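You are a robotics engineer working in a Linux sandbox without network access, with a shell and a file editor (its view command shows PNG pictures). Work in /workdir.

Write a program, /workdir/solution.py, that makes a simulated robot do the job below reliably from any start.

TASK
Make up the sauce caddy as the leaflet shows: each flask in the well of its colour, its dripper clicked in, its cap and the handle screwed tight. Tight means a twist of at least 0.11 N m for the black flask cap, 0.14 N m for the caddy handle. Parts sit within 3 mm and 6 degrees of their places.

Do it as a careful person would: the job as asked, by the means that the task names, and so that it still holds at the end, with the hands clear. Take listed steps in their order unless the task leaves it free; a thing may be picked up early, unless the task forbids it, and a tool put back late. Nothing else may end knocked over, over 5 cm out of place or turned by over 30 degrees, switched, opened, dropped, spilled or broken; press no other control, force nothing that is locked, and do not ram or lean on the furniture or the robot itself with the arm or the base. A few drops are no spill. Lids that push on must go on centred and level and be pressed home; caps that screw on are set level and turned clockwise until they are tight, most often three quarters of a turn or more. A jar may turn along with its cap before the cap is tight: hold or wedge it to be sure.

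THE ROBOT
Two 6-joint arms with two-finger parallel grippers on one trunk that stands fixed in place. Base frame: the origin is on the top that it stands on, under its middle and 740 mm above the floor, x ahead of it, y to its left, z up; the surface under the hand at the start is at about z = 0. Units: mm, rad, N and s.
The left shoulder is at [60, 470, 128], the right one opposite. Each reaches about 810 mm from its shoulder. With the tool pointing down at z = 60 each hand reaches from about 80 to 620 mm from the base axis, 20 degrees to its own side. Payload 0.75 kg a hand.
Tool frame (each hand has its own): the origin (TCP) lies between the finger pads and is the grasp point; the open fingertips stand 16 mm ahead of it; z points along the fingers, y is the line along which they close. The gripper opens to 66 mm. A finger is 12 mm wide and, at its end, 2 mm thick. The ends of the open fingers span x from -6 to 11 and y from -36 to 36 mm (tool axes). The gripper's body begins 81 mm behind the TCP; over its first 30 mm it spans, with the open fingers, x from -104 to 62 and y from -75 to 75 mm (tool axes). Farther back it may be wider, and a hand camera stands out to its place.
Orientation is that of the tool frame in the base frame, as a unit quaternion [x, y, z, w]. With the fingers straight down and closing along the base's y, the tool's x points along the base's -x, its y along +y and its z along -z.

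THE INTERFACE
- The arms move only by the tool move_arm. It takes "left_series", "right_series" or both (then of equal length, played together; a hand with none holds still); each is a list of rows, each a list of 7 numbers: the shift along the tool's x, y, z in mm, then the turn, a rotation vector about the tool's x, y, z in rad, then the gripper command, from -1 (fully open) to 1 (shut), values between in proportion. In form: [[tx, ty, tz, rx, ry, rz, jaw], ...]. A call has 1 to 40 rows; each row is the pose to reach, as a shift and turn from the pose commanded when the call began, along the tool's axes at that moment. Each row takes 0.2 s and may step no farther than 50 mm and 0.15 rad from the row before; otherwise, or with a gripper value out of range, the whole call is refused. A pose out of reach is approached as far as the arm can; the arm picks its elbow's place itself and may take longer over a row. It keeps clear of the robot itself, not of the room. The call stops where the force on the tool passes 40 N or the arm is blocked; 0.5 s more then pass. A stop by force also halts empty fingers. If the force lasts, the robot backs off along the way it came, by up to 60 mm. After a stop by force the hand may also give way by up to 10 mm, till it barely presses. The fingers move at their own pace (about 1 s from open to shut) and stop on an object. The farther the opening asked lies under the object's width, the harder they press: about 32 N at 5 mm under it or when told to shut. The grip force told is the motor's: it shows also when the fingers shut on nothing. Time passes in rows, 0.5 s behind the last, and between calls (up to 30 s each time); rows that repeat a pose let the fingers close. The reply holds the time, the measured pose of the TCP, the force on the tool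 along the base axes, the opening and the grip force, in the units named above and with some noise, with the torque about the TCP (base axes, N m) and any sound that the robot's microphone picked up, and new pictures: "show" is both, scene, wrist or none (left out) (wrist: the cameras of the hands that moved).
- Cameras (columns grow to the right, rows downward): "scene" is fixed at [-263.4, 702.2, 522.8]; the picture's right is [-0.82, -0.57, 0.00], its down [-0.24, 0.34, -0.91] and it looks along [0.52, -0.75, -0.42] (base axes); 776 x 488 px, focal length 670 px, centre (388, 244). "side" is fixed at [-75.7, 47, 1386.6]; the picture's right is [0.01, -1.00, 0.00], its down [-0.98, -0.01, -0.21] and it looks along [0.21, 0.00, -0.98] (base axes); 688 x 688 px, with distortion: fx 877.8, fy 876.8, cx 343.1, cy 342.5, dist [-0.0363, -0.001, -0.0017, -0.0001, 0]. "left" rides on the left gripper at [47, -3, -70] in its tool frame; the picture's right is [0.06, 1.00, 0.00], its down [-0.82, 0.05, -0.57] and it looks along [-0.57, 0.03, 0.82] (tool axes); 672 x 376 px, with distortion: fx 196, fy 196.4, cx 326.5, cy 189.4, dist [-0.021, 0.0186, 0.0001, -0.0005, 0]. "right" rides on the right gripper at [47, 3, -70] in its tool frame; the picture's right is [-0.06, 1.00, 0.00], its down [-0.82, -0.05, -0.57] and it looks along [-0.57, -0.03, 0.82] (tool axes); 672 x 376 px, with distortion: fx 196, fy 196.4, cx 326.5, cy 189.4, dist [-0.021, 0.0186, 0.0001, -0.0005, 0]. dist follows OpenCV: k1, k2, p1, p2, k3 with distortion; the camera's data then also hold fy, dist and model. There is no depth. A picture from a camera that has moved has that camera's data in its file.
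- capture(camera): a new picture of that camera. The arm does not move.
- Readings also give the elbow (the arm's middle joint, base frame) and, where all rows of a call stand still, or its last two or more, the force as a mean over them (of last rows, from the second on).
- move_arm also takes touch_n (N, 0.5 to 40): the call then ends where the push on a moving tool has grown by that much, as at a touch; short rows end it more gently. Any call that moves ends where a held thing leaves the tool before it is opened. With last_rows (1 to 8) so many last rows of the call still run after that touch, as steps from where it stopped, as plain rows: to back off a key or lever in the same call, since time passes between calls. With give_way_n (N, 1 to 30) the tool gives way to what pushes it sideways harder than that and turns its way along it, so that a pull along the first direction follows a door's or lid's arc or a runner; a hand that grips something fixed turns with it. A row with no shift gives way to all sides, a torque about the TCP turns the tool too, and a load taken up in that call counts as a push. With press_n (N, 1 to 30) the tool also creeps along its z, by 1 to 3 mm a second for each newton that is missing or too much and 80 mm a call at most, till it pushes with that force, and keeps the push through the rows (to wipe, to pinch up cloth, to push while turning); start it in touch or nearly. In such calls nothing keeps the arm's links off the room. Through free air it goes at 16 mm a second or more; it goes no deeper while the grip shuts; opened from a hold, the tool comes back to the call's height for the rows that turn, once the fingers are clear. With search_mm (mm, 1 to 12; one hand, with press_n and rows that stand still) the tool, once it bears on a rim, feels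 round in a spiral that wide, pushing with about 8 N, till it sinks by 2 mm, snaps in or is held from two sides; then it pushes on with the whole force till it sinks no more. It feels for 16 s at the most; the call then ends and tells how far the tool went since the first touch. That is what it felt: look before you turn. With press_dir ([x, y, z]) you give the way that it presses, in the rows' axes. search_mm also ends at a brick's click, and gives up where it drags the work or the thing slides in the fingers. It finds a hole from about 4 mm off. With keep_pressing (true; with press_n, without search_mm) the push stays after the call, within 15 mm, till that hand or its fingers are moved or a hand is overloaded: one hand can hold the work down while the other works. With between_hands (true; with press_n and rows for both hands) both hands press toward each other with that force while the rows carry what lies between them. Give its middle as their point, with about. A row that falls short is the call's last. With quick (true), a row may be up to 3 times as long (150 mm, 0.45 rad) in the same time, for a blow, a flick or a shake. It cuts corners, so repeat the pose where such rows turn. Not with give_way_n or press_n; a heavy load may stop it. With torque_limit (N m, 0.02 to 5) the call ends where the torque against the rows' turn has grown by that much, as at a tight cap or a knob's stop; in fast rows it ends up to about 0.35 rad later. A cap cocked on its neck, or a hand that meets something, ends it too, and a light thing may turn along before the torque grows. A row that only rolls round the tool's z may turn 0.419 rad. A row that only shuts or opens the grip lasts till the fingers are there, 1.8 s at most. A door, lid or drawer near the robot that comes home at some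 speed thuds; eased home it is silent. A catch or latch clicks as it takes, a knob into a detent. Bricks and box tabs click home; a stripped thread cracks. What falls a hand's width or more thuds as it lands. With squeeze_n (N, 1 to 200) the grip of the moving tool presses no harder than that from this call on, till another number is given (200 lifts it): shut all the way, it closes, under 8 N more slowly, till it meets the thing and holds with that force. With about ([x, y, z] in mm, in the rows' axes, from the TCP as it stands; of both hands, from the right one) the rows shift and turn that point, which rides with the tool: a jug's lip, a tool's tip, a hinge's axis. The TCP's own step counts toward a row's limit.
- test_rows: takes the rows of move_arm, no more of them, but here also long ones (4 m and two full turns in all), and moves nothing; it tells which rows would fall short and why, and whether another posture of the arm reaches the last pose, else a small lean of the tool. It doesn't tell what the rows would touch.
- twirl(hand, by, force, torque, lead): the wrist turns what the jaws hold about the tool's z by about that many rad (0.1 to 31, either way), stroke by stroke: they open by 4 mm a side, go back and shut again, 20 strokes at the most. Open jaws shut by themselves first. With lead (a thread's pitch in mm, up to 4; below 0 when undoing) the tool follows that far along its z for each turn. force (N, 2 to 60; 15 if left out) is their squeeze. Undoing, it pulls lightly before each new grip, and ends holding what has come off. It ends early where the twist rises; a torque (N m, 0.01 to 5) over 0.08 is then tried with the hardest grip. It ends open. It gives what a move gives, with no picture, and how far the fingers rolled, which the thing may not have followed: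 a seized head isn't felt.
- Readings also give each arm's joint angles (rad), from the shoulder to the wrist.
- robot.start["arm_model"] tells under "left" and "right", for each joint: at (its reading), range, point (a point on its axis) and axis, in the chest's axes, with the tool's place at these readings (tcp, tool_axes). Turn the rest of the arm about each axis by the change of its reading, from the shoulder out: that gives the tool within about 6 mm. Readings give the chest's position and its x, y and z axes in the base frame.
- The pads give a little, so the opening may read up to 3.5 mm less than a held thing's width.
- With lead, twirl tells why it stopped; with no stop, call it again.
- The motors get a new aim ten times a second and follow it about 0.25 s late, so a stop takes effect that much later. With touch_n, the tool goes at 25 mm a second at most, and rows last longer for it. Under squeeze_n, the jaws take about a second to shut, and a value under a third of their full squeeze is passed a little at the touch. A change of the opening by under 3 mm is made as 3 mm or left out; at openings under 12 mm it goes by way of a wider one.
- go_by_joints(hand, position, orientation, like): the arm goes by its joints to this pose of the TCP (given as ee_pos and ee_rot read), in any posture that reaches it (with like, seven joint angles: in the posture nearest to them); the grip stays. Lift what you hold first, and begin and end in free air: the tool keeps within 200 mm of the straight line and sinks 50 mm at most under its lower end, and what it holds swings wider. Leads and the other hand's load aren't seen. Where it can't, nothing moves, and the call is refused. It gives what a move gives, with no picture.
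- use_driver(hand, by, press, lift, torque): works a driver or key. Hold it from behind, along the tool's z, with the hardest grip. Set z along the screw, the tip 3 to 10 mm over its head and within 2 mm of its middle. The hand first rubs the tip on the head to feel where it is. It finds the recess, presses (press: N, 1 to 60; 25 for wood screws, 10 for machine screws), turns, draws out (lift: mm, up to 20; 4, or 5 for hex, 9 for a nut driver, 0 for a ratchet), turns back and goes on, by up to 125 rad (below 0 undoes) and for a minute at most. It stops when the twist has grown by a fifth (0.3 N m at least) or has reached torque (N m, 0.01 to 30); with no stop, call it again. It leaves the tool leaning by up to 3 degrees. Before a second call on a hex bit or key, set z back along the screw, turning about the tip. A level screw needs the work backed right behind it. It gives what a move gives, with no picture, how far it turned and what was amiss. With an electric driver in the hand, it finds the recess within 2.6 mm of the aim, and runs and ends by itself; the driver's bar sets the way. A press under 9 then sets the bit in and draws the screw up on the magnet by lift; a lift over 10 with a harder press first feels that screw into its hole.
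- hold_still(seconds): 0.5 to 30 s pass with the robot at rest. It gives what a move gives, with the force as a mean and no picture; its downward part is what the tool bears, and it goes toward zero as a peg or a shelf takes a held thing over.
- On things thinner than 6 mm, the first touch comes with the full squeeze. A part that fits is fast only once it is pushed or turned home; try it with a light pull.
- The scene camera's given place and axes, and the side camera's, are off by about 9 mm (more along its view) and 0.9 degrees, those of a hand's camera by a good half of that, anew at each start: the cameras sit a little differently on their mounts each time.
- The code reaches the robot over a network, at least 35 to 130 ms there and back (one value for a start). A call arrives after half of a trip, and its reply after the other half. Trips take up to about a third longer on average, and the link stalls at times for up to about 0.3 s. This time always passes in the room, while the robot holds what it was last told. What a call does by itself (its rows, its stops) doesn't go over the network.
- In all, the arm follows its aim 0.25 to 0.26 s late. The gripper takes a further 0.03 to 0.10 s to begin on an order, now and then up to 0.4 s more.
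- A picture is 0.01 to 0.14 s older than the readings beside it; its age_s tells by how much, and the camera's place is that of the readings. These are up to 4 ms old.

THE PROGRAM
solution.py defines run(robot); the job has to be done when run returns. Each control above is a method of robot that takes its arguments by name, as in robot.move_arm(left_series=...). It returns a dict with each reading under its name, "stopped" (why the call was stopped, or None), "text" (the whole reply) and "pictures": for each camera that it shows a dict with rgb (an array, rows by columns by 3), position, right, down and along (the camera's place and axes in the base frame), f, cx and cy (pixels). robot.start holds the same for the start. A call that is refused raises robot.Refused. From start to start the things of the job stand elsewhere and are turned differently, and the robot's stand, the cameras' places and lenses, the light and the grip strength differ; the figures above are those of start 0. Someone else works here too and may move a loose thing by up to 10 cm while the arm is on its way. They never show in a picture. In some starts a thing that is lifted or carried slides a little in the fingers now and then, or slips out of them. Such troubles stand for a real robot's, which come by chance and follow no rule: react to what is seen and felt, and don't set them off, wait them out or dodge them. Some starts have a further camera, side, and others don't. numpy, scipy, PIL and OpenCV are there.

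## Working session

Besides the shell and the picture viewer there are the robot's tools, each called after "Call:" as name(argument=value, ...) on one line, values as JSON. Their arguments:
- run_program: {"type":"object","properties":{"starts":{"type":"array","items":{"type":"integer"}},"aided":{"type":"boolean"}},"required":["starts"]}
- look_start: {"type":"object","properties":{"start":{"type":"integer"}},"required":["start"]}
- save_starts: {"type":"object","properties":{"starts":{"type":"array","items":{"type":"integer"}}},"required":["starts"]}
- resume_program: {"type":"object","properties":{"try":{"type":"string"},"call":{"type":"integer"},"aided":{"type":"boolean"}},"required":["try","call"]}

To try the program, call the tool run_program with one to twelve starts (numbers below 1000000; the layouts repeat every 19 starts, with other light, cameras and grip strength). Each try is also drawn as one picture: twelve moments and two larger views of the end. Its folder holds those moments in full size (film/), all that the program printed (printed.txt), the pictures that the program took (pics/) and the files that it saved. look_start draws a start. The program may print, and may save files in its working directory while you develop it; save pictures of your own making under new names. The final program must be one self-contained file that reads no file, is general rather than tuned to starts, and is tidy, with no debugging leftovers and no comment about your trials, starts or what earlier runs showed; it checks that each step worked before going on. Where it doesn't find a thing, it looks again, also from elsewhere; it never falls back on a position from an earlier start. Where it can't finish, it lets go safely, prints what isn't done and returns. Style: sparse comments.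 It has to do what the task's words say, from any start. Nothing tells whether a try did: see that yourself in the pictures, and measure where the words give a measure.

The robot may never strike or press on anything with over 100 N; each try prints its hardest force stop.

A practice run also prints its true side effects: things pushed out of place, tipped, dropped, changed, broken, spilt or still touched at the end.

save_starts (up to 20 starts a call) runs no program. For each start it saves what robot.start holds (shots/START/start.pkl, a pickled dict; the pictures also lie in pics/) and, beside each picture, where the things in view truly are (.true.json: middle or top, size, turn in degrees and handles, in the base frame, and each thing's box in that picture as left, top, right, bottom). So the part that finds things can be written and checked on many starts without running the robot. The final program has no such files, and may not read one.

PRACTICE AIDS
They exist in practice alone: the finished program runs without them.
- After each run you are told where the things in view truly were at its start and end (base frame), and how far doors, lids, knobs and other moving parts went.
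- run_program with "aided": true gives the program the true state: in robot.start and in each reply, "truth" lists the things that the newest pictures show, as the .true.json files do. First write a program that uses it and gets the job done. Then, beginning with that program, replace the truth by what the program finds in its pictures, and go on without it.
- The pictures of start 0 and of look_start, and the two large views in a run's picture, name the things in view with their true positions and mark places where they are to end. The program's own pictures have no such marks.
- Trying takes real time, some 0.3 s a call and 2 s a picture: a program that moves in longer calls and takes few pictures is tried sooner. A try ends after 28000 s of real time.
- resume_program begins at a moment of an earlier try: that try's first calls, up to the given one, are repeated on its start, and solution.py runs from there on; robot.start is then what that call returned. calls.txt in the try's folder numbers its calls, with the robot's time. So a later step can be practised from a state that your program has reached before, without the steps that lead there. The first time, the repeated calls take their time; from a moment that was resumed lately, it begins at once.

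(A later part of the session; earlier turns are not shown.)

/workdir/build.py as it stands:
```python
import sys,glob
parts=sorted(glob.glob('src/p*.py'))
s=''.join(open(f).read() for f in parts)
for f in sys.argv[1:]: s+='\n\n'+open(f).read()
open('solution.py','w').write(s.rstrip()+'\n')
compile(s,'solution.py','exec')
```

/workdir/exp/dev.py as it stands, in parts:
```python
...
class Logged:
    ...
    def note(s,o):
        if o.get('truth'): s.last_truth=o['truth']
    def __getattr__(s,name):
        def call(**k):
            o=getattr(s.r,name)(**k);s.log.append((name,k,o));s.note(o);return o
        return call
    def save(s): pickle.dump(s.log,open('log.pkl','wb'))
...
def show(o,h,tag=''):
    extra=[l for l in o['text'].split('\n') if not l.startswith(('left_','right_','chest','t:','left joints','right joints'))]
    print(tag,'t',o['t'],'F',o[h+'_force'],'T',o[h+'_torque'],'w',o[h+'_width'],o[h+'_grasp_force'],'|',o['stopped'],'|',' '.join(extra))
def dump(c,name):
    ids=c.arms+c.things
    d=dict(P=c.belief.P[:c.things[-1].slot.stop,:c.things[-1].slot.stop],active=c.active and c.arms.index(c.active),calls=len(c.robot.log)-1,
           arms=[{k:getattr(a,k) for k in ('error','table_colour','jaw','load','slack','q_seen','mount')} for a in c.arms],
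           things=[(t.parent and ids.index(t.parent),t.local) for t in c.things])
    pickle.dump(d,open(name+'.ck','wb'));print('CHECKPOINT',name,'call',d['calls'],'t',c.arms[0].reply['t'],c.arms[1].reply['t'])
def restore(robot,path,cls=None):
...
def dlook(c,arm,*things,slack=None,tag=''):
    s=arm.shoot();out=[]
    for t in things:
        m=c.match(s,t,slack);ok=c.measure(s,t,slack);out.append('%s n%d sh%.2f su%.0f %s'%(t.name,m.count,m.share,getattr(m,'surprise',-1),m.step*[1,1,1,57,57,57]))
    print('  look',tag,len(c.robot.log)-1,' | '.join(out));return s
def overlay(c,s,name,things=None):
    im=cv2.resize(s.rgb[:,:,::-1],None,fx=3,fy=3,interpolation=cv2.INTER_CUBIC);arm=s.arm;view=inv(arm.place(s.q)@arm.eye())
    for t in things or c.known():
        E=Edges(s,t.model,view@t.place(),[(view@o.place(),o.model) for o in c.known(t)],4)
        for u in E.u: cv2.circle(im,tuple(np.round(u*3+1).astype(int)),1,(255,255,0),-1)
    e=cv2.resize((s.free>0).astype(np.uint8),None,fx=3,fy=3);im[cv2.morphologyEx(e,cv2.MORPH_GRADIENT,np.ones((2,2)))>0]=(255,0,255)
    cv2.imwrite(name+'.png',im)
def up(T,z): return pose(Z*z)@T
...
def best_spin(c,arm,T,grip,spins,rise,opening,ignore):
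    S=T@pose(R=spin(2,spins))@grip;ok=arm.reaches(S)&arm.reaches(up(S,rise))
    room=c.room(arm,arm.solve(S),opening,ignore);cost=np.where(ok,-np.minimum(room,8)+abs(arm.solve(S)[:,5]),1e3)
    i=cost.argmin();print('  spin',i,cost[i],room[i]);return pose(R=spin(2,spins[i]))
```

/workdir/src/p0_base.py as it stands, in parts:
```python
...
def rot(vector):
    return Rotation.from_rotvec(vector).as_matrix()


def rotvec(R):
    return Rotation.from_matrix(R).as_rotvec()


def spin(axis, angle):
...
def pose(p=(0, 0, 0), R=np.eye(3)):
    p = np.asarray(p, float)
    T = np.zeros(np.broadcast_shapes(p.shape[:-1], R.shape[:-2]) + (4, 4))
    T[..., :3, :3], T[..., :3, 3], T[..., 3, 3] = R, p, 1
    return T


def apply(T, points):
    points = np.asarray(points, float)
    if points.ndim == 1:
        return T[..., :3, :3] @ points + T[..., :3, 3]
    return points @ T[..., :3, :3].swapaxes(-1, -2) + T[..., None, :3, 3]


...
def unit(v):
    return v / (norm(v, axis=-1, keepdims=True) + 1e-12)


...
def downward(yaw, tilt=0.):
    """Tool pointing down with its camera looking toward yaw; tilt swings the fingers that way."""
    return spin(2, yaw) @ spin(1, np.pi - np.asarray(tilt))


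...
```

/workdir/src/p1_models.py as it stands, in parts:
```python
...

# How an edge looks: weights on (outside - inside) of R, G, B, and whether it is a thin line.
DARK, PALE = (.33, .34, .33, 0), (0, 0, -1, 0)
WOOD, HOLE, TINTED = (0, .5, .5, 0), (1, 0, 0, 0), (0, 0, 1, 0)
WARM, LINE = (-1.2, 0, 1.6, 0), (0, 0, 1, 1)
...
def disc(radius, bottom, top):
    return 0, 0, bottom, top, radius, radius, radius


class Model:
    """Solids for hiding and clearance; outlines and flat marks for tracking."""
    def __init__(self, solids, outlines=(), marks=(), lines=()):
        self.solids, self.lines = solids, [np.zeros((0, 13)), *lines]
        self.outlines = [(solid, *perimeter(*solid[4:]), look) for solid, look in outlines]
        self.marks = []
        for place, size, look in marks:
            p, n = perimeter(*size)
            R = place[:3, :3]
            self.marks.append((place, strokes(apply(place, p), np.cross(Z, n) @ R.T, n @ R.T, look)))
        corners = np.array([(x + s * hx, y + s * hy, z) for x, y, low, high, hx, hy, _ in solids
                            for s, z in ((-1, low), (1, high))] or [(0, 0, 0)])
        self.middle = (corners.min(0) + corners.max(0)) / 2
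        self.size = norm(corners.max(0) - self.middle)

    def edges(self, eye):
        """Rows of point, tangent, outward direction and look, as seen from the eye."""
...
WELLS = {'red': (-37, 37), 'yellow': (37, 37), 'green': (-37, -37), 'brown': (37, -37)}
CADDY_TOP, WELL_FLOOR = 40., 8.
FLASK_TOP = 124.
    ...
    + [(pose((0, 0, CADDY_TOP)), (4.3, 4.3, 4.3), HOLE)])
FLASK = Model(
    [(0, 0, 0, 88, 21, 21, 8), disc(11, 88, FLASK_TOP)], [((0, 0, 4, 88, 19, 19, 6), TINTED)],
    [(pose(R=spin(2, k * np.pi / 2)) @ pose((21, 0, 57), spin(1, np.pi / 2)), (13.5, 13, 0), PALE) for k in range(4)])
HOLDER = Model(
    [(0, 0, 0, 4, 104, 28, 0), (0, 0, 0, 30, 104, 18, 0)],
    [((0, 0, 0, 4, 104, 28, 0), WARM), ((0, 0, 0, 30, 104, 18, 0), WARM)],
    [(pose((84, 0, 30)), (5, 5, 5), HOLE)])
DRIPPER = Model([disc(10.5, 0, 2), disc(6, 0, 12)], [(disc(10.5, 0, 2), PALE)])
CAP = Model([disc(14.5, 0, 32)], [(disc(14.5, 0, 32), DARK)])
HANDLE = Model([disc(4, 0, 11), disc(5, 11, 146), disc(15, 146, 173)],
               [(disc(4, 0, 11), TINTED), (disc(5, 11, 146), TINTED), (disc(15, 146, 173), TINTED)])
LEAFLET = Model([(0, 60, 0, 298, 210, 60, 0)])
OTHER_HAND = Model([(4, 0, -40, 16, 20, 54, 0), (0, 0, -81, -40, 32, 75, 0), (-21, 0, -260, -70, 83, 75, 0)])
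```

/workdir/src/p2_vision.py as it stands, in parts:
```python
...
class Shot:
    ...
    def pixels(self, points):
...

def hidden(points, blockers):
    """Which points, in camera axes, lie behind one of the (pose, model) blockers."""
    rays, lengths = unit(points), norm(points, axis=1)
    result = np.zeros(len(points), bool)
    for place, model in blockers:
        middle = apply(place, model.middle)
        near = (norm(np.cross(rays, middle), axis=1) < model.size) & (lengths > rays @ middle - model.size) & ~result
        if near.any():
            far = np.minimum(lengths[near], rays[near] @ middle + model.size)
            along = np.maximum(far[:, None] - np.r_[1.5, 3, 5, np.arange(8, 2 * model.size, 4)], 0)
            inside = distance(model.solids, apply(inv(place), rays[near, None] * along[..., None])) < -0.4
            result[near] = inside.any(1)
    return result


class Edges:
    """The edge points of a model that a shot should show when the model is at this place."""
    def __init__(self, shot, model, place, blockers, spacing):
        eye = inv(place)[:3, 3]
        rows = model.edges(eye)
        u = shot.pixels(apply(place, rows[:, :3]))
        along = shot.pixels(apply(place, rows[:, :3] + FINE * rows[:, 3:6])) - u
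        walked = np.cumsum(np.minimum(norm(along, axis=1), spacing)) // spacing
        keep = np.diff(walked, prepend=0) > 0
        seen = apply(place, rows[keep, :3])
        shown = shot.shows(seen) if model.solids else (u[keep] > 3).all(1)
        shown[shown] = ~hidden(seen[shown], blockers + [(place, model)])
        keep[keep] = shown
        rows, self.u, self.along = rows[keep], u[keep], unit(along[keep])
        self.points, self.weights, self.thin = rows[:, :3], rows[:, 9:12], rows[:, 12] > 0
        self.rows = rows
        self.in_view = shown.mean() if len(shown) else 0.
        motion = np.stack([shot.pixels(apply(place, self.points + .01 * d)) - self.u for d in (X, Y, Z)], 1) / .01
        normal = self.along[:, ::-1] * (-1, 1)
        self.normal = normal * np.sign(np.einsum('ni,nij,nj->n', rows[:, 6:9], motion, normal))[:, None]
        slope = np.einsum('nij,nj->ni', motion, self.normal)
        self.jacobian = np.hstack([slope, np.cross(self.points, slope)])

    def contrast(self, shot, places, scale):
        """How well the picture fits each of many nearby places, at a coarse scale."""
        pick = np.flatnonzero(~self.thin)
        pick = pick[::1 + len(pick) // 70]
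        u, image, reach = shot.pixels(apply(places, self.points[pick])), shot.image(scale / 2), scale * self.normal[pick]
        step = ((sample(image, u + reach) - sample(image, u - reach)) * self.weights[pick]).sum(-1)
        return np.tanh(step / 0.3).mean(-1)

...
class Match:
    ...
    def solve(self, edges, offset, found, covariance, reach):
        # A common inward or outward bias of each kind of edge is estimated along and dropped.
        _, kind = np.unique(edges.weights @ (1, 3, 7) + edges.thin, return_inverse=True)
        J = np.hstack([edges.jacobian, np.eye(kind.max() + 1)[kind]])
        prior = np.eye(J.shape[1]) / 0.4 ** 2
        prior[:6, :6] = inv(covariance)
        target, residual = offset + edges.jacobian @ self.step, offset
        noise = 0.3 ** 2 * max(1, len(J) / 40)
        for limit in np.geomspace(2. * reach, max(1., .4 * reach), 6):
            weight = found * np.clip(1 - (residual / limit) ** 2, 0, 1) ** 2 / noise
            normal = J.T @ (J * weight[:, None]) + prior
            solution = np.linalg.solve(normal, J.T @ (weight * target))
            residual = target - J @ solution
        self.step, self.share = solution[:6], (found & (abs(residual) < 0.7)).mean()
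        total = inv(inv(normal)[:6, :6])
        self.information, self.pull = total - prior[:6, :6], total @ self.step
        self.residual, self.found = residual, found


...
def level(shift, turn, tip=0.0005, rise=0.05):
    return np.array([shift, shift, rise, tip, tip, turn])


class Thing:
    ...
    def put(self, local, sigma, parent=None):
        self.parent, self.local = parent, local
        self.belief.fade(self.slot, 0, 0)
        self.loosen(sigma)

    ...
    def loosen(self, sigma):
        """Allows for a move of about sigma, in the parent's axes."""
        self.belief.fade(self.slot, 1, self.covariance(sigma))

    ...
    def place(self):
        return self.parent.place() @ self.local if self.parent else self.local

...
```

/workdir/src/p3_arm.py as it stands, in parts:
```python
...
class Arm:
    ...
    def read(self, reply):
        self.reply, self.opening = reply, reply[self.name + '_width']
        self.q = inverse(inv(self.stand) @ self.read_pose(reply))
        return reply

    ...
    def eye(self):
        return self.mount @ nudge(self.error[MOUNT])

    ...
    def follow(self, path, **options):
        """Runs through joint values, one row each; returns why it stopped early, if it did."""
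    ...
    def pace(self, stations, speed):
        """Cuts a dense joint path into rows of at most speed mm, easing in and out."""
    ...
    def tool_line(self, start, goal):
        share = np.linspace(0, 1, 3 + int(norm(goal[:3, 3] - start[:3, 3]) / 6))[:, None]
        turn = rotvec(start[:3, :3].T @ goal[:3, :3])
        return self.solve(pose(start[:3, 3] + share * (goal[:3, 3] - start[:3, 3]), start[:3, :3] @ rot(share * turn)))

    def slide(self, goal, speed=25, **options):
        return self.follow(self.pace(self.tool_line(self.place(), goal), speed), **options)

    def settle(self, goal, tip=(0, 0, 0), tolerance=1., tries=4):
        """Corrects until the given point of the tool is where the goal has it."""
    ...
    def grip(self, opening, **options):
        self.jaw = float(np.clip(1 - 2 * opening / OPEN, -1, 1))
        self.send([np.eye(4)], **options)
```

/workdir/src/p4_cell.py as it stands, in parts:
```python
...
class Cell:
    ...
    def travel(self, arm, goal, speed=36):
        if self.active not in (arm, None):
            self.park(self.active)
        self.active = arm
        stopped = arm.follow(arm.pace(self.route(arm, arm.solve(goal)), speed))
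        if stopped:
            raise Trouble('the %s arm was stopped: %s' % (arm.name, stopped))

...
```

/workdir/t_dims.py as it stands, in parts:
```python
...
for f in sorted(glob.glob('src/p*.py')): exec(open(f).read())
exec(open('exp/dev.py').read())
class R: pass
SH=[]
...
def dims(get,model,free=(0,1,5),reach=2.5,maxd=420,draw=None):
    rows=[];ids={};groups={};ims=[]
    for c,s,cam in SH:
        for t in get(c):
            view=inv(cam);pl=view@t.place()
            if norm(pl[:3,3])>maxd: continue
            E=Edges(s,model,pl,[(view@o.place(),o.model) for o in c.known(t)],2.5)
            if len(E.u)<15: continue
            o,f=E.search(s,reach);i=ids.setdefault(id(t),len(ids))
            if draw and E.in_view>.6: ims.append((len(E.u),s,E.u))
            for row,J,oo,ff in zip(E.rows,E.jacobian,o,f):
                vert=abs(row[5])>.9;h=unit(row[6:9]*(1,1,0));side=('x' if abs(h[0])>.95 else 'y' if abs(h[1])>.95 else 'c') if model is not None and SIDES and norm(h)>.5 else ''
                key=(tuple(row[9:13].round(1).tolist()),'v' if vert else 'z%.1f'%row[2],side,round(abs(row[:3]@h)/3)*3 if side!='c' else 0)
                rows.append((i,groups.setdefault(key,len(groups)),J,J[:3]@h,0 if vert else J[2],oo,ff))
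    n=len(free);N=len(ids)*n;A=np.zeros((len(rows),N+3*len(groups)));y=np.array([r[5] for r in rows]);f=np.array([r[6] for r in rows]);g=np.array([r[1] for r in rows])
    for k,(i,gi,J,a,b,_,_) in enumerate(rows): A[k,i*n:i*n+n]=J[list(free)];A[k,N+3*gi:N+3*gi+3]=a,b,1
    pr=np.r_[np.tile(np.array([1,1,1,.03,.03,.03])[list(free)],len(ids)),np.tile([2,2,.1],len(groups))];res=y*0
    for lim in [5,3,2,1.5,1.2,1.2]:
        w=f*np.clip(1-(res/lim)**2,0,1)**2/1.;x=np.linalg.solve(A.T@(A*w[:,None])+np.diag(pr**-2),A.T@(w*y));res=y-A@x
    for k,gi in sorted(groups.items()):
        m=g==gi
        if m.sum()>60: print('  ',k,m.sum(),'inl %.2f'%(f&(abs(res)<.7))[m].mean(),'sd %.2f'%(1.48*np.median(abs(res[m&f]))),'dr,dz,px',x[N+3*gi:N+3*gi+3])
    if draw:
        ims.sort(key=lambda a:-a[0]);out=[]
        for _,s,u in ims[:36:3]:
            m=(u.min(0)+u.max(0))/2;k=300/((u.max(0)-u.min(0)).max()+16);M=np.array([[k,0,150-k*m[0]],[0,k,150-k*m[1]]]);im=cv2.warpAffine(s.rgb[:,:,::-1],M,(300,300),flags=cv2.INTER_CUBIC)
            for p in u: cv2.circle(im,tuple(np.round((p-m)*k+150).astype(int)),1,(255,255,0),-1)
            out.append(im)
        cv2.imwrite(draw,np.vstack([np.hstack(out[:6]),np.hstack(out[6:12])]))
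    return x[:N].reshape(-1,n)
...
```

View /workdir/v/a.png

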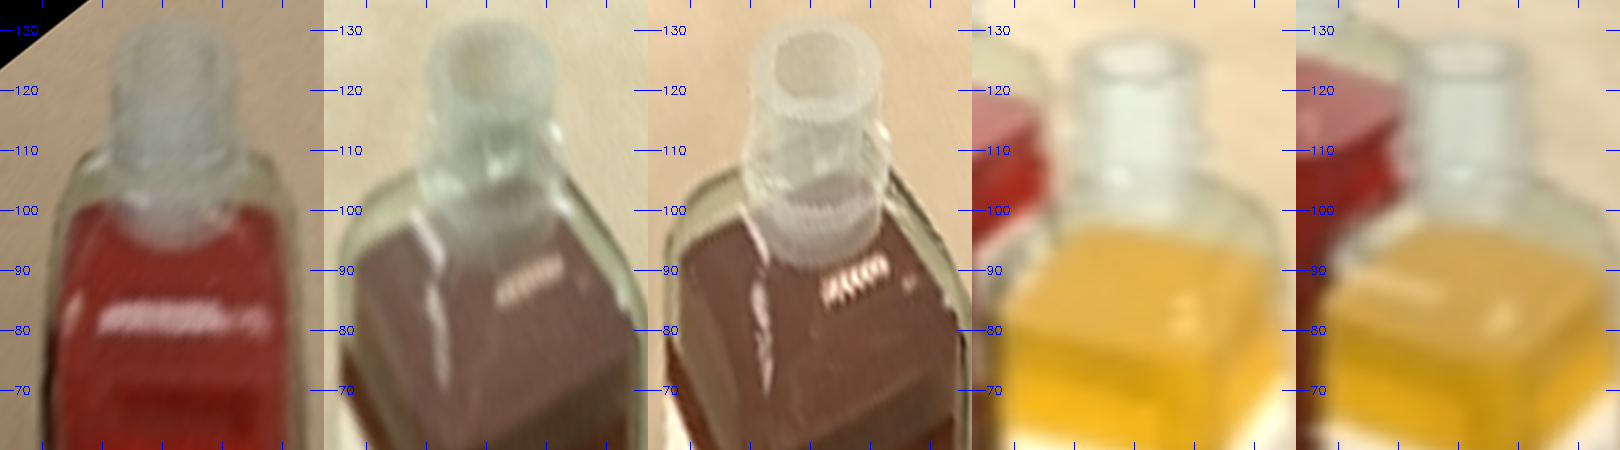

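```bash
cd /workdir && sed -i 's/for _,s,u in ims\[:36:3\]/for _,s,u in (ims*3)[:24:2]/' t_dims.py && cat > t_x.py <<'EOF'
exec(open('t_dims.py').read())
H=Model([(0,0,0,4.7,104.5,28,0),(0,0,0,30,104.5,16,0)],[((0,0,0,4.7,104.5,28,0),WARM),((0,0,0,30,104.5,16,0),WARM)],[(pose((84,0,30)),(5,5,5),HOLE)])
print('holder');dims(lambda c:[c.holder],H,draw='v/b.png',reach=3)
SIDES=False
print('cap');dims(lambda c:c.caps,CAP,(0,1))
print('drip');dims(lambda c:c.drippers,DRIPPER,(0,1))
print('handle');print(dims(lambda c:[c.handle],HANDLE,(0,1,2,3,4),draw='v/c.png',reach=4,maxd=520))
cv2.imwrite('v/a.png',np.vstack([cv2.imread('v/b.png')[:300],cv2.imread('v/c.png')[:300]]))
EOF
python t_x.py
```

```text
holder
   ((-1.2, 0.0, 1.6, 0.0), 'v', 'c', 0) 661 inl 0.61 sd 0.77 dr,dz,px [0.23 0.   0.03]
   ((-1.2, 0.0, 1.6, 0.0), 'z0.0', 'x', 105) 523 inl 0.72 sd 0.62 dr,dz,px [0.11 1.61 0.02]
   ((-1.2, 0.0, 1.6, 0.0), 'z0.0', 'y', 27) 5352 inl 0.98 sd 0.26 dr,dz,px [ 0.16  0.46 -0.01]
   ((-1.2, 0.0, 1.6, 0.0), 'z30.0', 'x', 105) 1286 inl 0.63 sd 0.78 dr,dz,px [0.28 0.33 0.08]
   ((-1.2, 0.0, 1.6, 0.0), 'z30.0', 'y', 15) 7207 inl 0.52 sd 0.77 dr,dz,px [ 1.44 -2.46  0.38]
   ((-1.2, 0.0, 1.6, 0.0), 'z4.7', 'x', 105) 756 inl 0.66 sd 0.70 dr,dz,px [ 0.48 -0.34 -0.11]
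   ((-1.2, 0.0, 1.6, 0.0), 'z4.7', 'y', 27) 5118 inl 0.92 sd 0.35 dr,dz,px [-0.18  1.15  0.02]
   ((1.0, 0.0, 0.0, 0.0), 'z30.0', 'c', 0) 490 inl 0.56 sd 0.90 dr,dz,px [-0.12  1.29 -0.  ]
   ((1.0, 0.0, 0.0, 0.0), 'z30.0', 'y', 9) 63 inl 0.90 sd 0.40 dr,dz,px [-0.31  0.32  0.  ]
cap
   ((0.3, 0.3, 0.3, 0.0), 'v', '', 15) 2786 inl 0.94 sd 0.29 dr,dz,px [-0.2   0.   -0.17]
   ((0.3, 0.3, 0.3, 0.0), 'z0.0', '', 15) 3472 inl 0.95 sd 0.29 dr,dz,px [ 0.04  0.04 -0.31]
   ((0.3, 0.3, 0.3, 0.0), 'z32.0', '', 15) 4300 inl 0.91 sd 0.31 dr,dz,px [-0.92  0.07 -0.1 ]
drip
   ((0.0, 0.0, -1.0, 0.0), 'v', '', 9) 187 inl 0.97 sd 0.27 dr,dz,px [-0.02  0.    0.01]
   ((0.0, 0.0, -1.0, 0.0), 'z0.0', '', 9) 3164 inl 0.94 sd 0.29 dr,dz,px [ 0.    0.96 -0.01]
   ((0.0, 0.0, -1.0, 0.0), 'z2.0', '', 9) 3732 inl 0.91 sd 0.32 dr,dz,px [-0.01  0.11 -0.03]
handle
   ((0.0, 0.0, 1.0, 0.0), 'v', '', 3) 534 inl 0.05 sd 1.80 dr,dz,px [0.23 0.   0.  ]
   ((0.0, 0.0, 1.0, 0.0), 'v', '', 6) 6603 inl 0.19 sd 2.19 dr,dz,px [0.01 0.   0.01]
   ((0.0, 0.0, 1.0, 0.0), 'v', '', 15) 1180 inl 0.05 sd 2.87 dr,dz,px [-1.37  0.   -0.  ]
   ((0.0, 0.0, 1.0, 0.0), 'z0.0', '', 3) 178 inl 0.03 sd 3.17 dr,dz,px [0.52 0.12 0.  ]
   ((0.0, 0.0, 1.0, 0.0), 'z11.0', '', 3) 142 inl 0.00 sd 5.30 dr,dz,px [0. 0. 0.]
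   ((0.0, 0.0, 1.0, 0.0), 'z11.0', '', 6) 185 inl 0.08 sd 2.59 dr,dz,px [ 0.37  0.38 -0.  ]
   ((0.0, 0.0, 1.0, 0.0), 'z146.0', '', 6) 184 inl 0.14 sd 2.30 dr,dz,px [2.5  1.07 0.02]
   ((0.0, 0.0, 1.0, 0.0), 'z146.0', '', 15) 660 inl 0.09 sd 3.50 dr,dz,px [-1.65  0.56 -0.02]
   ((0.0, 0.0, 1.0, 0.0), 'z173.0', '', 15) 739 inl 0.13 sd 1.63 dr,dz,px [ 0.69 -1.5  -0.  ]
[[ 2.2   1.29  0.49  0.02 -0.03]
 [ 3.3   0.57 -1.7   0.01 -0.03]
 [ 3.55  2.18  1.36  0.03 -0.04]]
```

View /workdir/v/a.png

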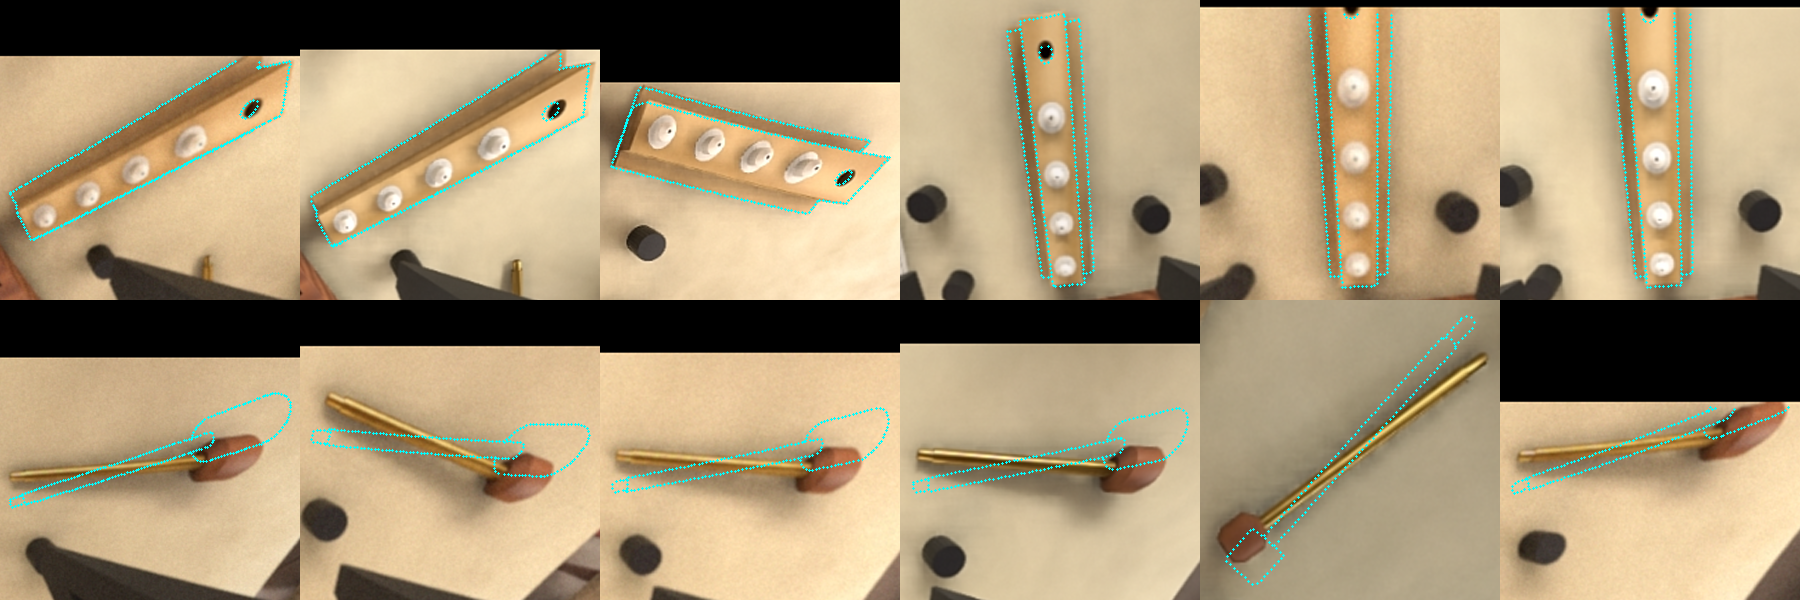

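```bash
cd /workdir && cat > t_x.py <<'EOF'
exec(open('t_dims.py').read())
HM=Model([disc(4,0,11),disc(5,11,146),disc(15,154,164)],[(disc(4,0,11),TINTED),(disc(5,11,146),TINTED),(disc(15,156,162),TINTED)])
ims=[]
for c in {id(c):c for c,_,_ in SH}.values():
    t=c.handle;t.model=HM;t.loosen([1,1,.5,.01,.01,.15])
    mid=pose((0,0,86.5));T0=t.local@mid;L=[]
    for cc,s,cam in SH:
        if cc is c:
            E=Edges(s,HM,inv(cam)@t.place(),[],2.5)
            if E.in_view>.95: L.append((len(E.u),s,cam,E))
    L.sort(key=lambda a:-a[0]);L=L[:8]
    G=np.mgrid[-3:3.1:1,-3:3.1:1,-.3:.3:.01].reshape(3,-1).T
    H=pose(np.c_[G[:,:2],0*G[:,0]]+T0[:3,3],spin(2,G[:,2])@T0[:3,:3])@inv(mid)
    sc=sum(E.contrast(s,inv(cam)@H,2.) for _,s,cam,E in L);t.local=H[sc.argmax()];print(G[sc.argmax()],t.local[:3,3],apply(t.local,(0,0,173)))
    for _,s,cam,E in L[:2]:
        pl=inv(cam)@t.place();eye=inv(pl)[:3,3];ex=unit(np.cross(Z,eye));k=9
        zz,xx=np.meshgrid(np.arange(-8,182,1/k),np.arange(-18,18,1/k))
        im=cv2.remap(s.rgb,s.pixels(apply(pl,(zz[...,None]*Z+xx[...,None]*ex).reshape(-1,3))).reshape(*zz.shape,2).astype(np.float32),None,cv2.INTER_CUBIC)[:,:,::-1].copy()
        for z in range(0,181,10): im[:14,(z+8)*k]=(255,0,0);cv2.putText(im,str(z),((z+8)*k,26),0,.4,(255,0,0))
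        for x in(-15,-10,-5,5,10,15): im[(x+18)*k,::12]=(255,0,0)
        print(eye);ims.append(im)
cv2.imwrite('v/a.png',np.vstack(ims[0:6:2]))
SIDES=False;print(dims(lambda c:[c.handle],HM,(0,1,2,3,4),maxd=520))
EOF
python t_x.py
```

```text
Traceback (most recent call last):
  File "/workdir/t_x.py", line 14, in <module>
    sc=sum(E.contrast(s,inv(cam)@H,2.) for _,s,cam,E in L);t.local=H[sc.argmax()];print(G[sc.argmax()],t.local[:3,3],apply(t.local,(0,0,173)))
                                                                     ^^^^^^^^^
AttributeError: 'int' object has no attribute 'argmax'
```

View /workdir/v/a.png

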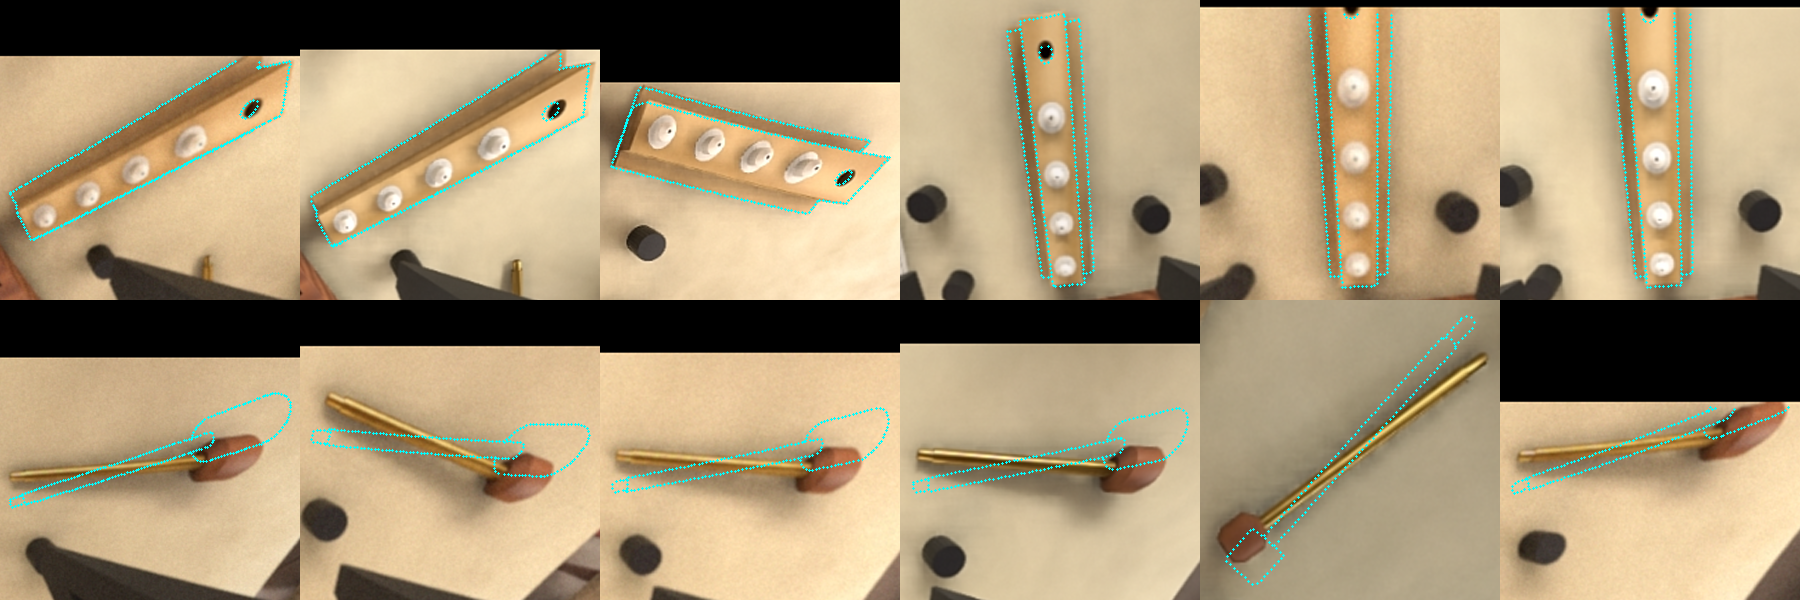

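```bash
cd /workdir && sed -i 's/if E.in_view>.95/if E.in_view>.7/' t_x.py && python t_x.py
```

```text
[-3.   -2.   -0.27] [ 168.13 -259.22    3.97] [  -4.13 -248.78   16.03]
[ 28.59 234.9  -37.53]
[-54.59 252.4  -45.27]
[-1.   -3.   -0.26] [ 130.22 -287.61    3.97] [ 191.78 -126.39   16.03]
[-126.07  273.37  204.29]
[-154.97  258.15  154.65]
[-3.   -2.   -0.27] [ 168.13 -259.22    3.97] [  -4.13 -248.78   16.03]
[ 31.9  241.94 -28.74]
[-50.63 257.57 -38.43]
   ((0.0, 0.0, 1.0, 0.0), 'v', '', 3) 509 inl 0.61 sd 0.81 dr,dz,px [-0.37  0.    0.05]
   ((0.0, 0.0, 1.0, 0.0), 'v', '', 6) 6425 inl 0.54 sd 0.90 dr,dz,px [-0.11  0.   -0.25]
   ((0.0, 0.0, 1.0, 0.0), 'v', '', 15) 273 inl 0.88 sd 0.42 dr,dz,px [-0.12  0.    0.  ]
   ((0.0, 0.0, 1.0, 0.0), 'z0.0', '', 3) 188 inl 0.62 sd 0.65 dr,dz,px [-2.86 -2.17  0.01]
   ((0.0, 0.0, 1.0, 0.0), 'z11.0', '', 3) 132 inl 0.25 sd 1.45 dr,dz,px [1.17 0.67 0.01]
   ((0.0, 0.0, 1.0, 0.0), 'z11.0', '', 6) 188 inl 0.35 sd 1.29 dr,dz,px [-0.17  0.21 -0.  ]
   ((0.0, 0.0, 1.0, 0.0), 'z146.0', '', 6) 275 inl 0.44 sd 0.87 dr,dz,px [ 0.94 -0.89  0.03]
   ((0.0, 0.0, 1.0, 0.0), 'z156.0', '', 15) 292 inl 0.31 sd 1.05 dr,dz,px [-0.61 -2.29  0.03]
   ((0.0, 0.0, 1.0, 0.0), 'z162.0', '', 15) 676 inl 0.35 sd 0.81 dr,dz,px [-0.56  3.9   0.03]
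[[-0.19 -0.63 -0.69  0.   -0.  ]
 [ 0.39 -0.73  0.51  0.    0.  ]
 [ 0.16 -2.5   0.05 -0.01 -0.  ]]
```

View /workdir/v/a.png

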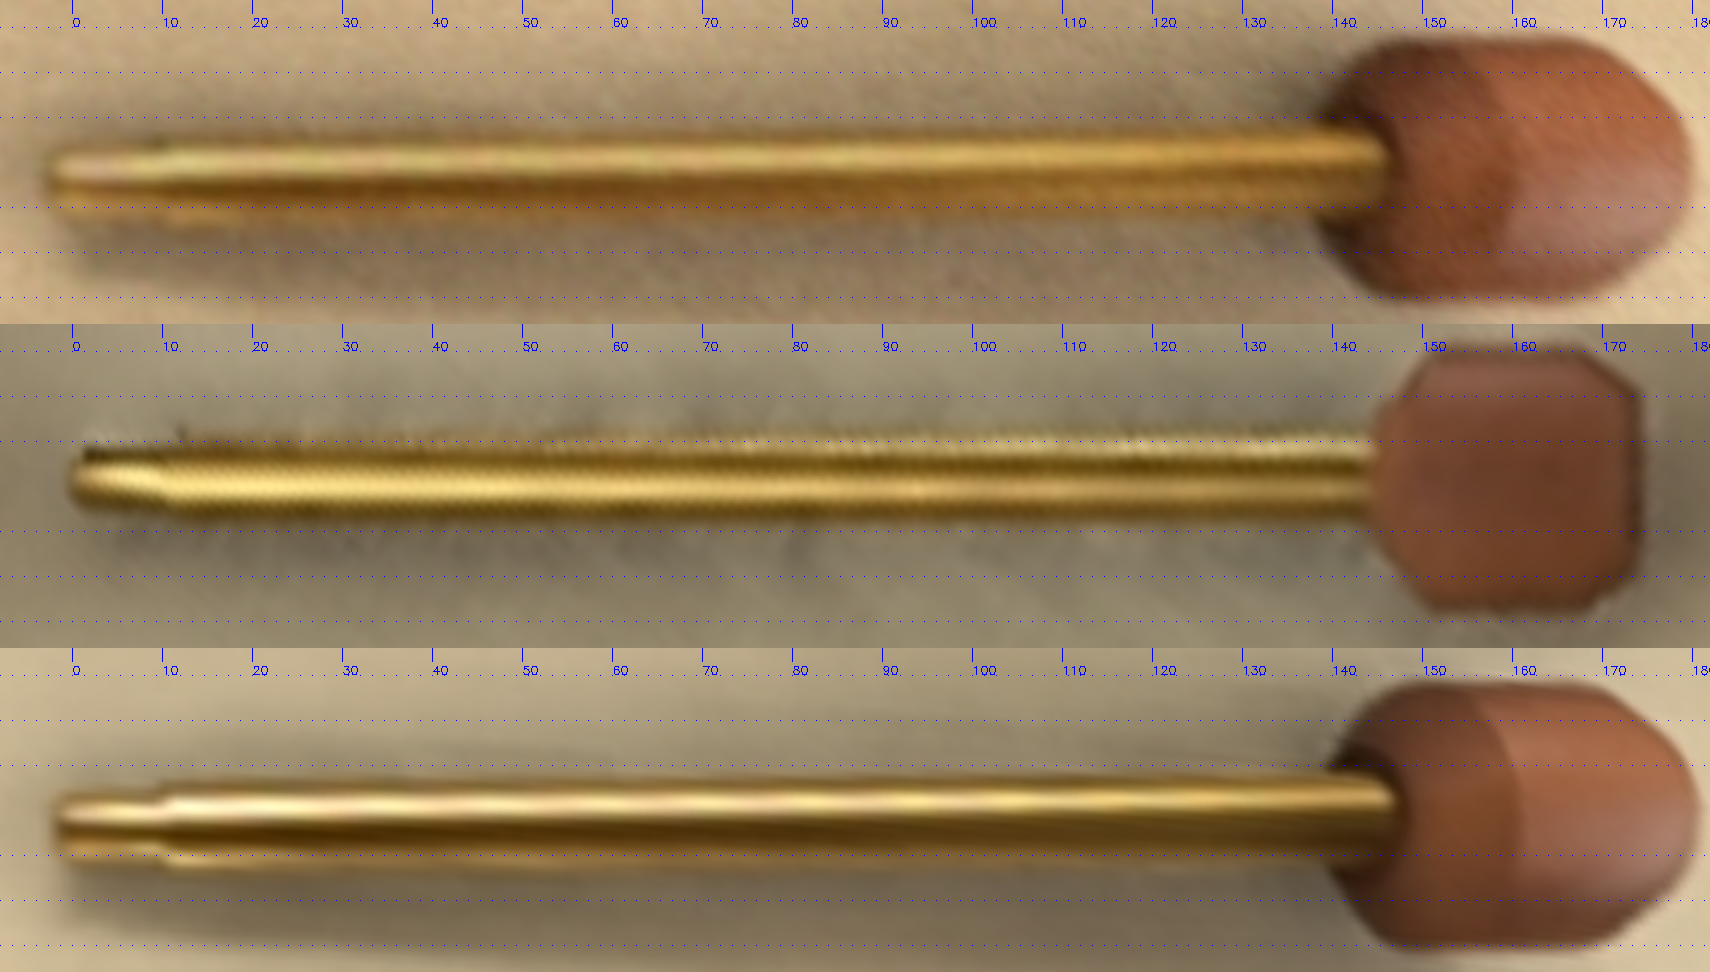

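```bash
cd /workdir && python - <<'EOF'
s=open('src/p1_models.py').read()
a=s.index('# How an edge');b=s.index('FINE =')
s=s[:a]+'''# How an edge looks: weights on (outside - inside) of R, G, B; whether it is a thin line; its scatter in px.
DARK, WOOD, HOLE = (.33, .34, .33, 0, .3), (0, .5, .5, 0, .3), (1, 0, 0, 0, .3)
WHITE, GLASS, LINE = (0, 0, -1, 0, .3), (0, 0, -.9, 0, .7), (0, 0, 1, 1, .3)
TINTED, WARM = (0, 0, 1, 0, .7), (-1.2, 0, 1.6, 0, .5)
'''+s[b:]
s=s.replace("np.zeros((0, 13))","np.zeros((0, 14))")
a=s.index('FLASK = Model');b=s.index('LEAFLET =')
s=s[:a]+'''FLASK = Model(
    [(0, 0, 0, 90, 21, 21, 7), disc(17, 0, 96), disc(10.6, 0, FLASK_TOP)],
    [((0, 0, 2, 89, 20.6, 20.6, 7), TINTED), (disc(10.8, 101, FLASK_TOP), GLASS)],
    [(pose(R=spin(2, k * np.pi / 2)) @ pose((21, 0, 57), spin(1, np.pi / 2)), (13.5, 13, 0), WHITE) for k in range(4)])
HOLDER = Model(
    [(0, 0, 0, 5, 104.5, 28, 0), (0, 0, 0, 30, 104.5, 17, 0)],
    [((0, 0, 0, 5, 104.5, 28, 0), WARM), ((0, 0, 5, 30, 104.5, 17, 0), WARM)],
    [(pose((84, 0, 30)), (5, 5, 5), HOLE)])
DRIPPER = Model([disc(10.5, 0, 2), disc(6, 0, 12), disc(5, -8, 0)], [(disc(10.5, 0.8, 2), WHITE)])
CAP = Model([disc(14.4, 0, 31), disc(13.4, 0, 32)], [(disc(14.3, 0, 30.8), DARK)])
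HANDLE = Model([disc(4, 0, 10), disc(5, 10, 146), disc(15, 152, 167), disc(12.5, 149, 170), disc(9.3, 146, 173)],
               [(disc(3.9, 0, 10), TINTED), (disc(4.9, 10, 146), TINTED), (disc(14.9, 152, 167), WOOD),
                (disc(9.3, 146, 173), WOOD)])
'''+s[b:]
open('src/p1_models.py','w').write(s)
s=open('src/p2_vision.py').read()
s=s.replace("""        shown[shown] = ~hidden(seen[shown], blockers + [(place, model)])
""","""        shown[shown] = ~hidden(seen[shown], blockers)
        self.in_view = shown.mean() if len(shown) else 0.
        shown[shown] = ~hidden(seen[shown], [(place, model)], 0.7)
""").replace("""        self.in_view = shown.mean() if len(shown) else 0.
        motion""","        motion").replace("def hidden(points, blockers):","def hidden(points, blockers, depth=0.):").replace("< -0.4","< -depth")
s=s.replace("        self.jacobian = np.hstack([slope, np.cross(self.points, slope)])\n","""        self.jacobian = np.hstack([slope, np.cross(self.points, slope)])
        self.scatter = rows[:, 13] * np.hypot(1, 0.5 * norm(slope, axis=1))
""")
s=s.replace("""        noise = 0.3 ** 2 * max(1, len(J) / 40)
        for limit in np.geomspace(2. * reach, max(1., .4 * reach), 6):
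            weight = found * np.clip(1 - (residual / limit) ** 2, 0, 1) ** 2 / noise
""","""        noise = edges.scatter ** 2 * max(1, len(J) / 40)
        for limit in np.geomspace(2. * reach, .4 * reach, 6):
            weight = found * np.clip(1 - (residual / np.maximum(limit, 3.3 * edges.scatter)) ** 2, 0, 1) ** 2 / noise
""").replace("(found & (abs(residual) < 0.7)).mean()","(found & (abs(residual) < np.minimum(2.3 * edges.scatter, 1.3))).mean()")
s=s.replace("prior = np.eye(J.shape[1]) / 0.4 ** 2","prior = np.diag(np.r_[np.ones(6), np.bincount(kind) / np.bincount(kind, edges.scatter)]) ** 2")
open('src/p2_vision.py','w').write(s)
s=open('exp/dev.py').read()
s=s.replace("o=getattr(s.r,name)(**k);s.log.append((name,k,o));s.note(o);return o","o=getattr(s.r,name)(**k);s.log.append((name,k,o));s.note(o);return o")
open('exp/dev.py','w').write(s)
EOF
cat > exp/e3.py <<'EOF'
def run(robot):
    c=restore(robot,'008_start0/survey');r=c.robot;rng=np.random.default_rng(0)
    try:
        arm=c.arms[0];h=arm.name
        for col in ['yellow','brown','red','green']:
            f=c.flasks[col];f.loosen(level(1,.02));grip=pose((0,0,66),downward(0,.17))@pose((-2,0,-16));sp=np.arange(4)*np.pi/2
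            grip1=best_spin(c,arm,f.place(),grip,sp,80,66,[f])@grip
            arm.grip(66)
            c.travel(arm,up(f.place()@grip1,80));s=dlook(c,arm,c.caddy,f)
            if col=='brown': overlay(c,s,'a1')
            arm.settle(up(f.place()@grip1,75),tolerance=2);arm.slide(f.place()@grip1);arm.settle(f.place()@grip1)
            s=dlook(c,arm,f)
            if col=='brown': overlay(c,s,'a2')
            arm.grip(0)
            s=dlook(c,arm,f,slack=level(1,.02))
            f.put(inv(arm.place())@f.place(),[.3,.3,.3,.003,.003,.003],arm);print('held',f.local[:3,3],rotvec(f.local[:3,:3]@grip1[:3,:3])*57);arm.load=.15
            arm.slide(up(arm.place(),60));s=dlook(c,arm,f)
            if col=='brown': overlay(c,s,'a3')
            well=pose((*WELLS[col],CADDY_TOP));well=well@best_spin(c,arm,c.caddy.place()@well,inv(f.local),sp,30,54,[f])
            goal=lambda x,y,z,w=(0,0,0):c.caddy.place()@well@pose((x,y,z),rot(w))@inv(f.local);tip=f.local[:3,3]
            rel=lambda:(lambda T:np.r_[T[:3,3],rotvec(T[:3,:3])*57])(inv(c.caddy.place()@well)@f.place())
            c.travel(arm,goal(0,0,30));dump(c,'hover_'+col)
            for k in range(8):
                arm.slide(goal(0,0,6));c.caddy.loosen(level(.5,.004));s=dlook(c,arm,c.caddy,f)
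                if col=='brown' and k==0: overlay(c,s,'a4')
                if k<4:
                    arm.settle(goal(0,0,3),tip,.6,5);a=rel();arm.slide(goal(0,0,-7),5);print('DIRECT',a,rel())
                else:
                    e=rng.choice([-1.5,1.5],2);d=np.array([-1,1.]);w=np.array([-d[1],d[0],0])*.1
                    arm.settle(goal(*(e-2.5*d),7,w),tip,1);a=rel()
                    P=[arm.place(),goal(*(e-2.5*d),0,w),goal(*(e+2.5*d),-1.5,w),goal(*(e+2*d),-5,w*.8),goal(*(e+d),-9,w*.2)]
                    arm.follow(np.vstack([arm.pace(arm.tool_line(p,q),4) for p,q in zip(P,P[1:])]));print('TILT',e,a,rel())
                    if k==7 and rel()[2]<-4: break
            arm.slide(goal(0,0,-36),10);print(rel());show(arm.reply,h,'down')
            arm.grip(54);arm.load=0
            f.put(pose((*WELLS[col],WELL_FLOOR)),level(.5,.02,.005,1),c.caddy);c.caddy.loosen(level(1,.01))
            arm.slide(up(arm.place(),75));s=dlook(c,arm,c.caddy,f);print(f.local[:3,3])
        overlay(c,s,'a6');dump(c,'flasks')
    except Exception: traceback.print_exc(file=sys.stdout)
    finally: r.save()
EOF
python build.py exp/dev.py exp/e3.py
```

```text
(no output)
```

Call:
resume_program(try="008_start0", call=30, aided=true)

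```text
start 0: the program ran to its end; ended at 371 s after 272 calls; force stops 0; side effects: none; picture: runs/010_start0/film.png
truly, at the start (base frame, mm): sauce caddy middle [281.0, 52.0, 20.0], turned -85.0 degrees; red sauce flask middle [242.0, 180.0, 62.0], turned 144.0 degrees; yellow sauce flask middle [357.0, 323.0, 62.0], turned -52.0 degrees; green sauce flask middle [122.0, 262.0, 62.0], turned -52.0 degrees; brown sauce flask middle [172.0, 355.0, 62.0], turned -129.0 degrees; white dripper middle [295.0, -119.0, 34.0], turned -92.0 degrees; black flask cap middle [139.0, -217.0, 16.0], turned 78.0 degrees; white dripper middle [294.0, -161.0, 34.0], turned -92.0 degrees; black flask cap middle [470.0, -184.0, 16.0], turned 75.0 degrees; white dripper middle [293.0, -203.0, 34.0], turned -92.0 degrees; black flask cap middle [382.0, -308.0, 16.0], turned 177.0 degrees; white dripper middle [292.0, -245.0, 34.0], turned -92.0 degrees; black flask cap middle [218.0, -293.0, 16.0], turned -160.0 degrees; caddy handle middle [140.0, -72.0, 10.0], turned 1.0 degrees; dripper holder middle [293.0, -203.0, 15.0], turned -92.0 degrees; leaflet middle [598.0, 141.0, 133.0], turned -86.0 degrees
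truly, at the end (base frame, mm): sauce caddy middle [281.0, 53.0, 20.0], turned -85.0 degrees; red sauce flask middle [315.0, 93.0, 70.0], turned 95.0 degrees; yellow sauce flask middle [321.0, 19.0, 70.0], turned -85.0 degrees; green sauce flask middle [241.0, 86.0, 70.0], turned -85.0 degrees; brown sauce flask middle [248.0, 14.0, 70.0], turned -85.0 degrees; white dripper middle [295.0, -119.0, 34.0], turned -92.0 degrees; black flask cap middle [139.0, -217.0, 16.0], turned 78.0 degrees; white dripper middle [294.0, -161.0, 34.0], turned -92.0 degrees; black flask cap middle [470.0, -184.0, 16.0], turned 75.0 degrees; white dripper middle [293.0, -203.0, 34.0], turned -92.0 degrees; black flask cap middle [382.0, -308.0, 16.0], turned 177.0 degrees; white dripper middle [292.0, -245.0, 34.0], turned -92.0 degrees; black flask cap middle [218.0, -293.0, 16.0], turned -160.0 degrees; caddy handle middle [140.0, -72.0, 10.0], turned 1.0 degrees; dripper holder middle [293.0, -203.0, 15.0], turned -92.0 degrees; leaflet middle [598.0, 141.0, 133.0], turned -86.0 degrees
 flask n372 sh0.87 su3 [-0.68 -0.52 -0.29 -0.01  0.03  0.18]
  look  214 green flask n324 sh0.84 su1 [ 0.3   0.02  0.17 -0.01 -0.05 -0.38]
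held [12.68 -0.26 79.41] [ 0.21 -0.36 -0.67]
  look  216 green flask n323 sh0.82 su0 [ 0.03  0.04  0.17  0.   -0.08  0.  ]
  spin 0 -7.621608866366397 20.661782954525904
CHECKPOINT hover_green call 217 t 308.2 58.5
  look  219 caddy n277 sh0.84 su2 [ 0.14  0.75 -0.59  0.01  0.03  0.04] | green flask n324 sh0.55 su0 [ 0.    0.    0.14 -0.02 -0.06  0.  ]
DIRECT [-0.1  -0.13  3.93 -0.25 -0.27 -0.02] [-0.46 -0.91 -7.27 -0.17 -0.2  -0.23]
  look  226 caddy n272 sh0.85 su1 [ 0.15  0.4   0.31  0.03 -0.05  0.01] | green flask n323 sh0.56 su0 [ 0.06  0.01  0.04 -0.01 -0.07  0.01]
DIRECT [ 0.92  0.6   3.05  0.12 -0.22  0.17] [-1.14 -0.86 -6.77 -0.03 -0.05 -0.22]
  look  234 caddy n252 sh0.83 su0 [-0.19  0.07 -0.04  0.    0.   -0.01] | green flask n323 sh0.62 su0 [-0.01  0.01 -0.03 -0.01  0.01  0.01]
DIRECT [ 0.85 -0.04  3.74 -0.04 -0.2   0.02] [ 0.36  0.15 -1.55  0.04 -0.13 -0.  ]
  look  242 caddy n287 sh0.84 su0 [-0.06  0.06 -0.08 -0.01  0.    0.08] | green flask n323 sh0.54 su0 [ 0.03 -0.01 -0.   -0.   -0.03  0.  ]
DIRECT [-1.3   0.25  3.04  0.04  0.19  0.28] [ 0.69  0.12 -1.31  0.04 -0.29 -0.24]
  look  250 caddy n286 sh0.84 su1 [ 0.31 -0.39 -0.08  0.   -0.   -0.03] | green flask n323 sh0.57 su0 [ 0.03  0.    0.08 -0.   -0.06 -0.01]
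TILT [-1.5  1.5] [ 1.48 -1.11  7.55 -5.41 -5.9  -0.43] [-0.79  0.17 -8.8  -1.56 -1.39  0.09]
  look  256 caddy n287 sh0.84 su1 [-0.28  0.33 -0.    0.01 -0.02 -0.02] | green flask n325 sh0.52 su0 [-0.02  0.03  0.02  0.    0.    0.  ]
TILT [ 1.5 -1.5] [ 4.4  -4.87  6.98 -5.66 -5.64 -0.02] [ 0.63  0.08 -7.74 -0.81 -1.34  0.02]
  look  260 caddy n274 sh0.86 su0 [ 0.21 -0.12  0.03  0.01 -0.01 -0.01] | green flask n325 sh0.57 su0 [-0.   -0.01  0.05 -0.01 -0.03 -0.01]
TILT [1.5 1.5] [ 3.97 -0.98  7.29 -5.7  -5.65  0.07] [ 4.58  1.    0.72 -1.25 -2.21 -0.22]
  look  265 caddy n266 sh0.85 su1 [ 0.    0.27 -0.18 -0.    0.    0.04] | green flask n324 sh0.54 su0 [ 0.02  0.03  0.01 -0.   -0.03 -0.  ]
TILT [ 1.5 -1.5] [ 3.77 -3.95  6.71 -5.59 -5.73 -0.21] [ 0.59 -1.53 -6.63 -1.57 -1.24  0.26]
[  0.97   0.23 -30.78   0.07  -0.38   0.27]
down t 367.8 F [-1.1, 5.1, 11.3] T [0.18, 0.58, -0.17] w 41.4 31.9 | None | 
  look  272 caddy n373 sh0.80 su0 [ 0.08 -0.05 -0.18 -0.03  0.03 -0.08] | green flask n177 sh0.73 su4 [ 0.16  0.65  1.37 -0.24  0.22  0.12]
[-36.84 -36.39   9.28]
CHECKPOINT flasks call 272 t 370.5 58.5
```

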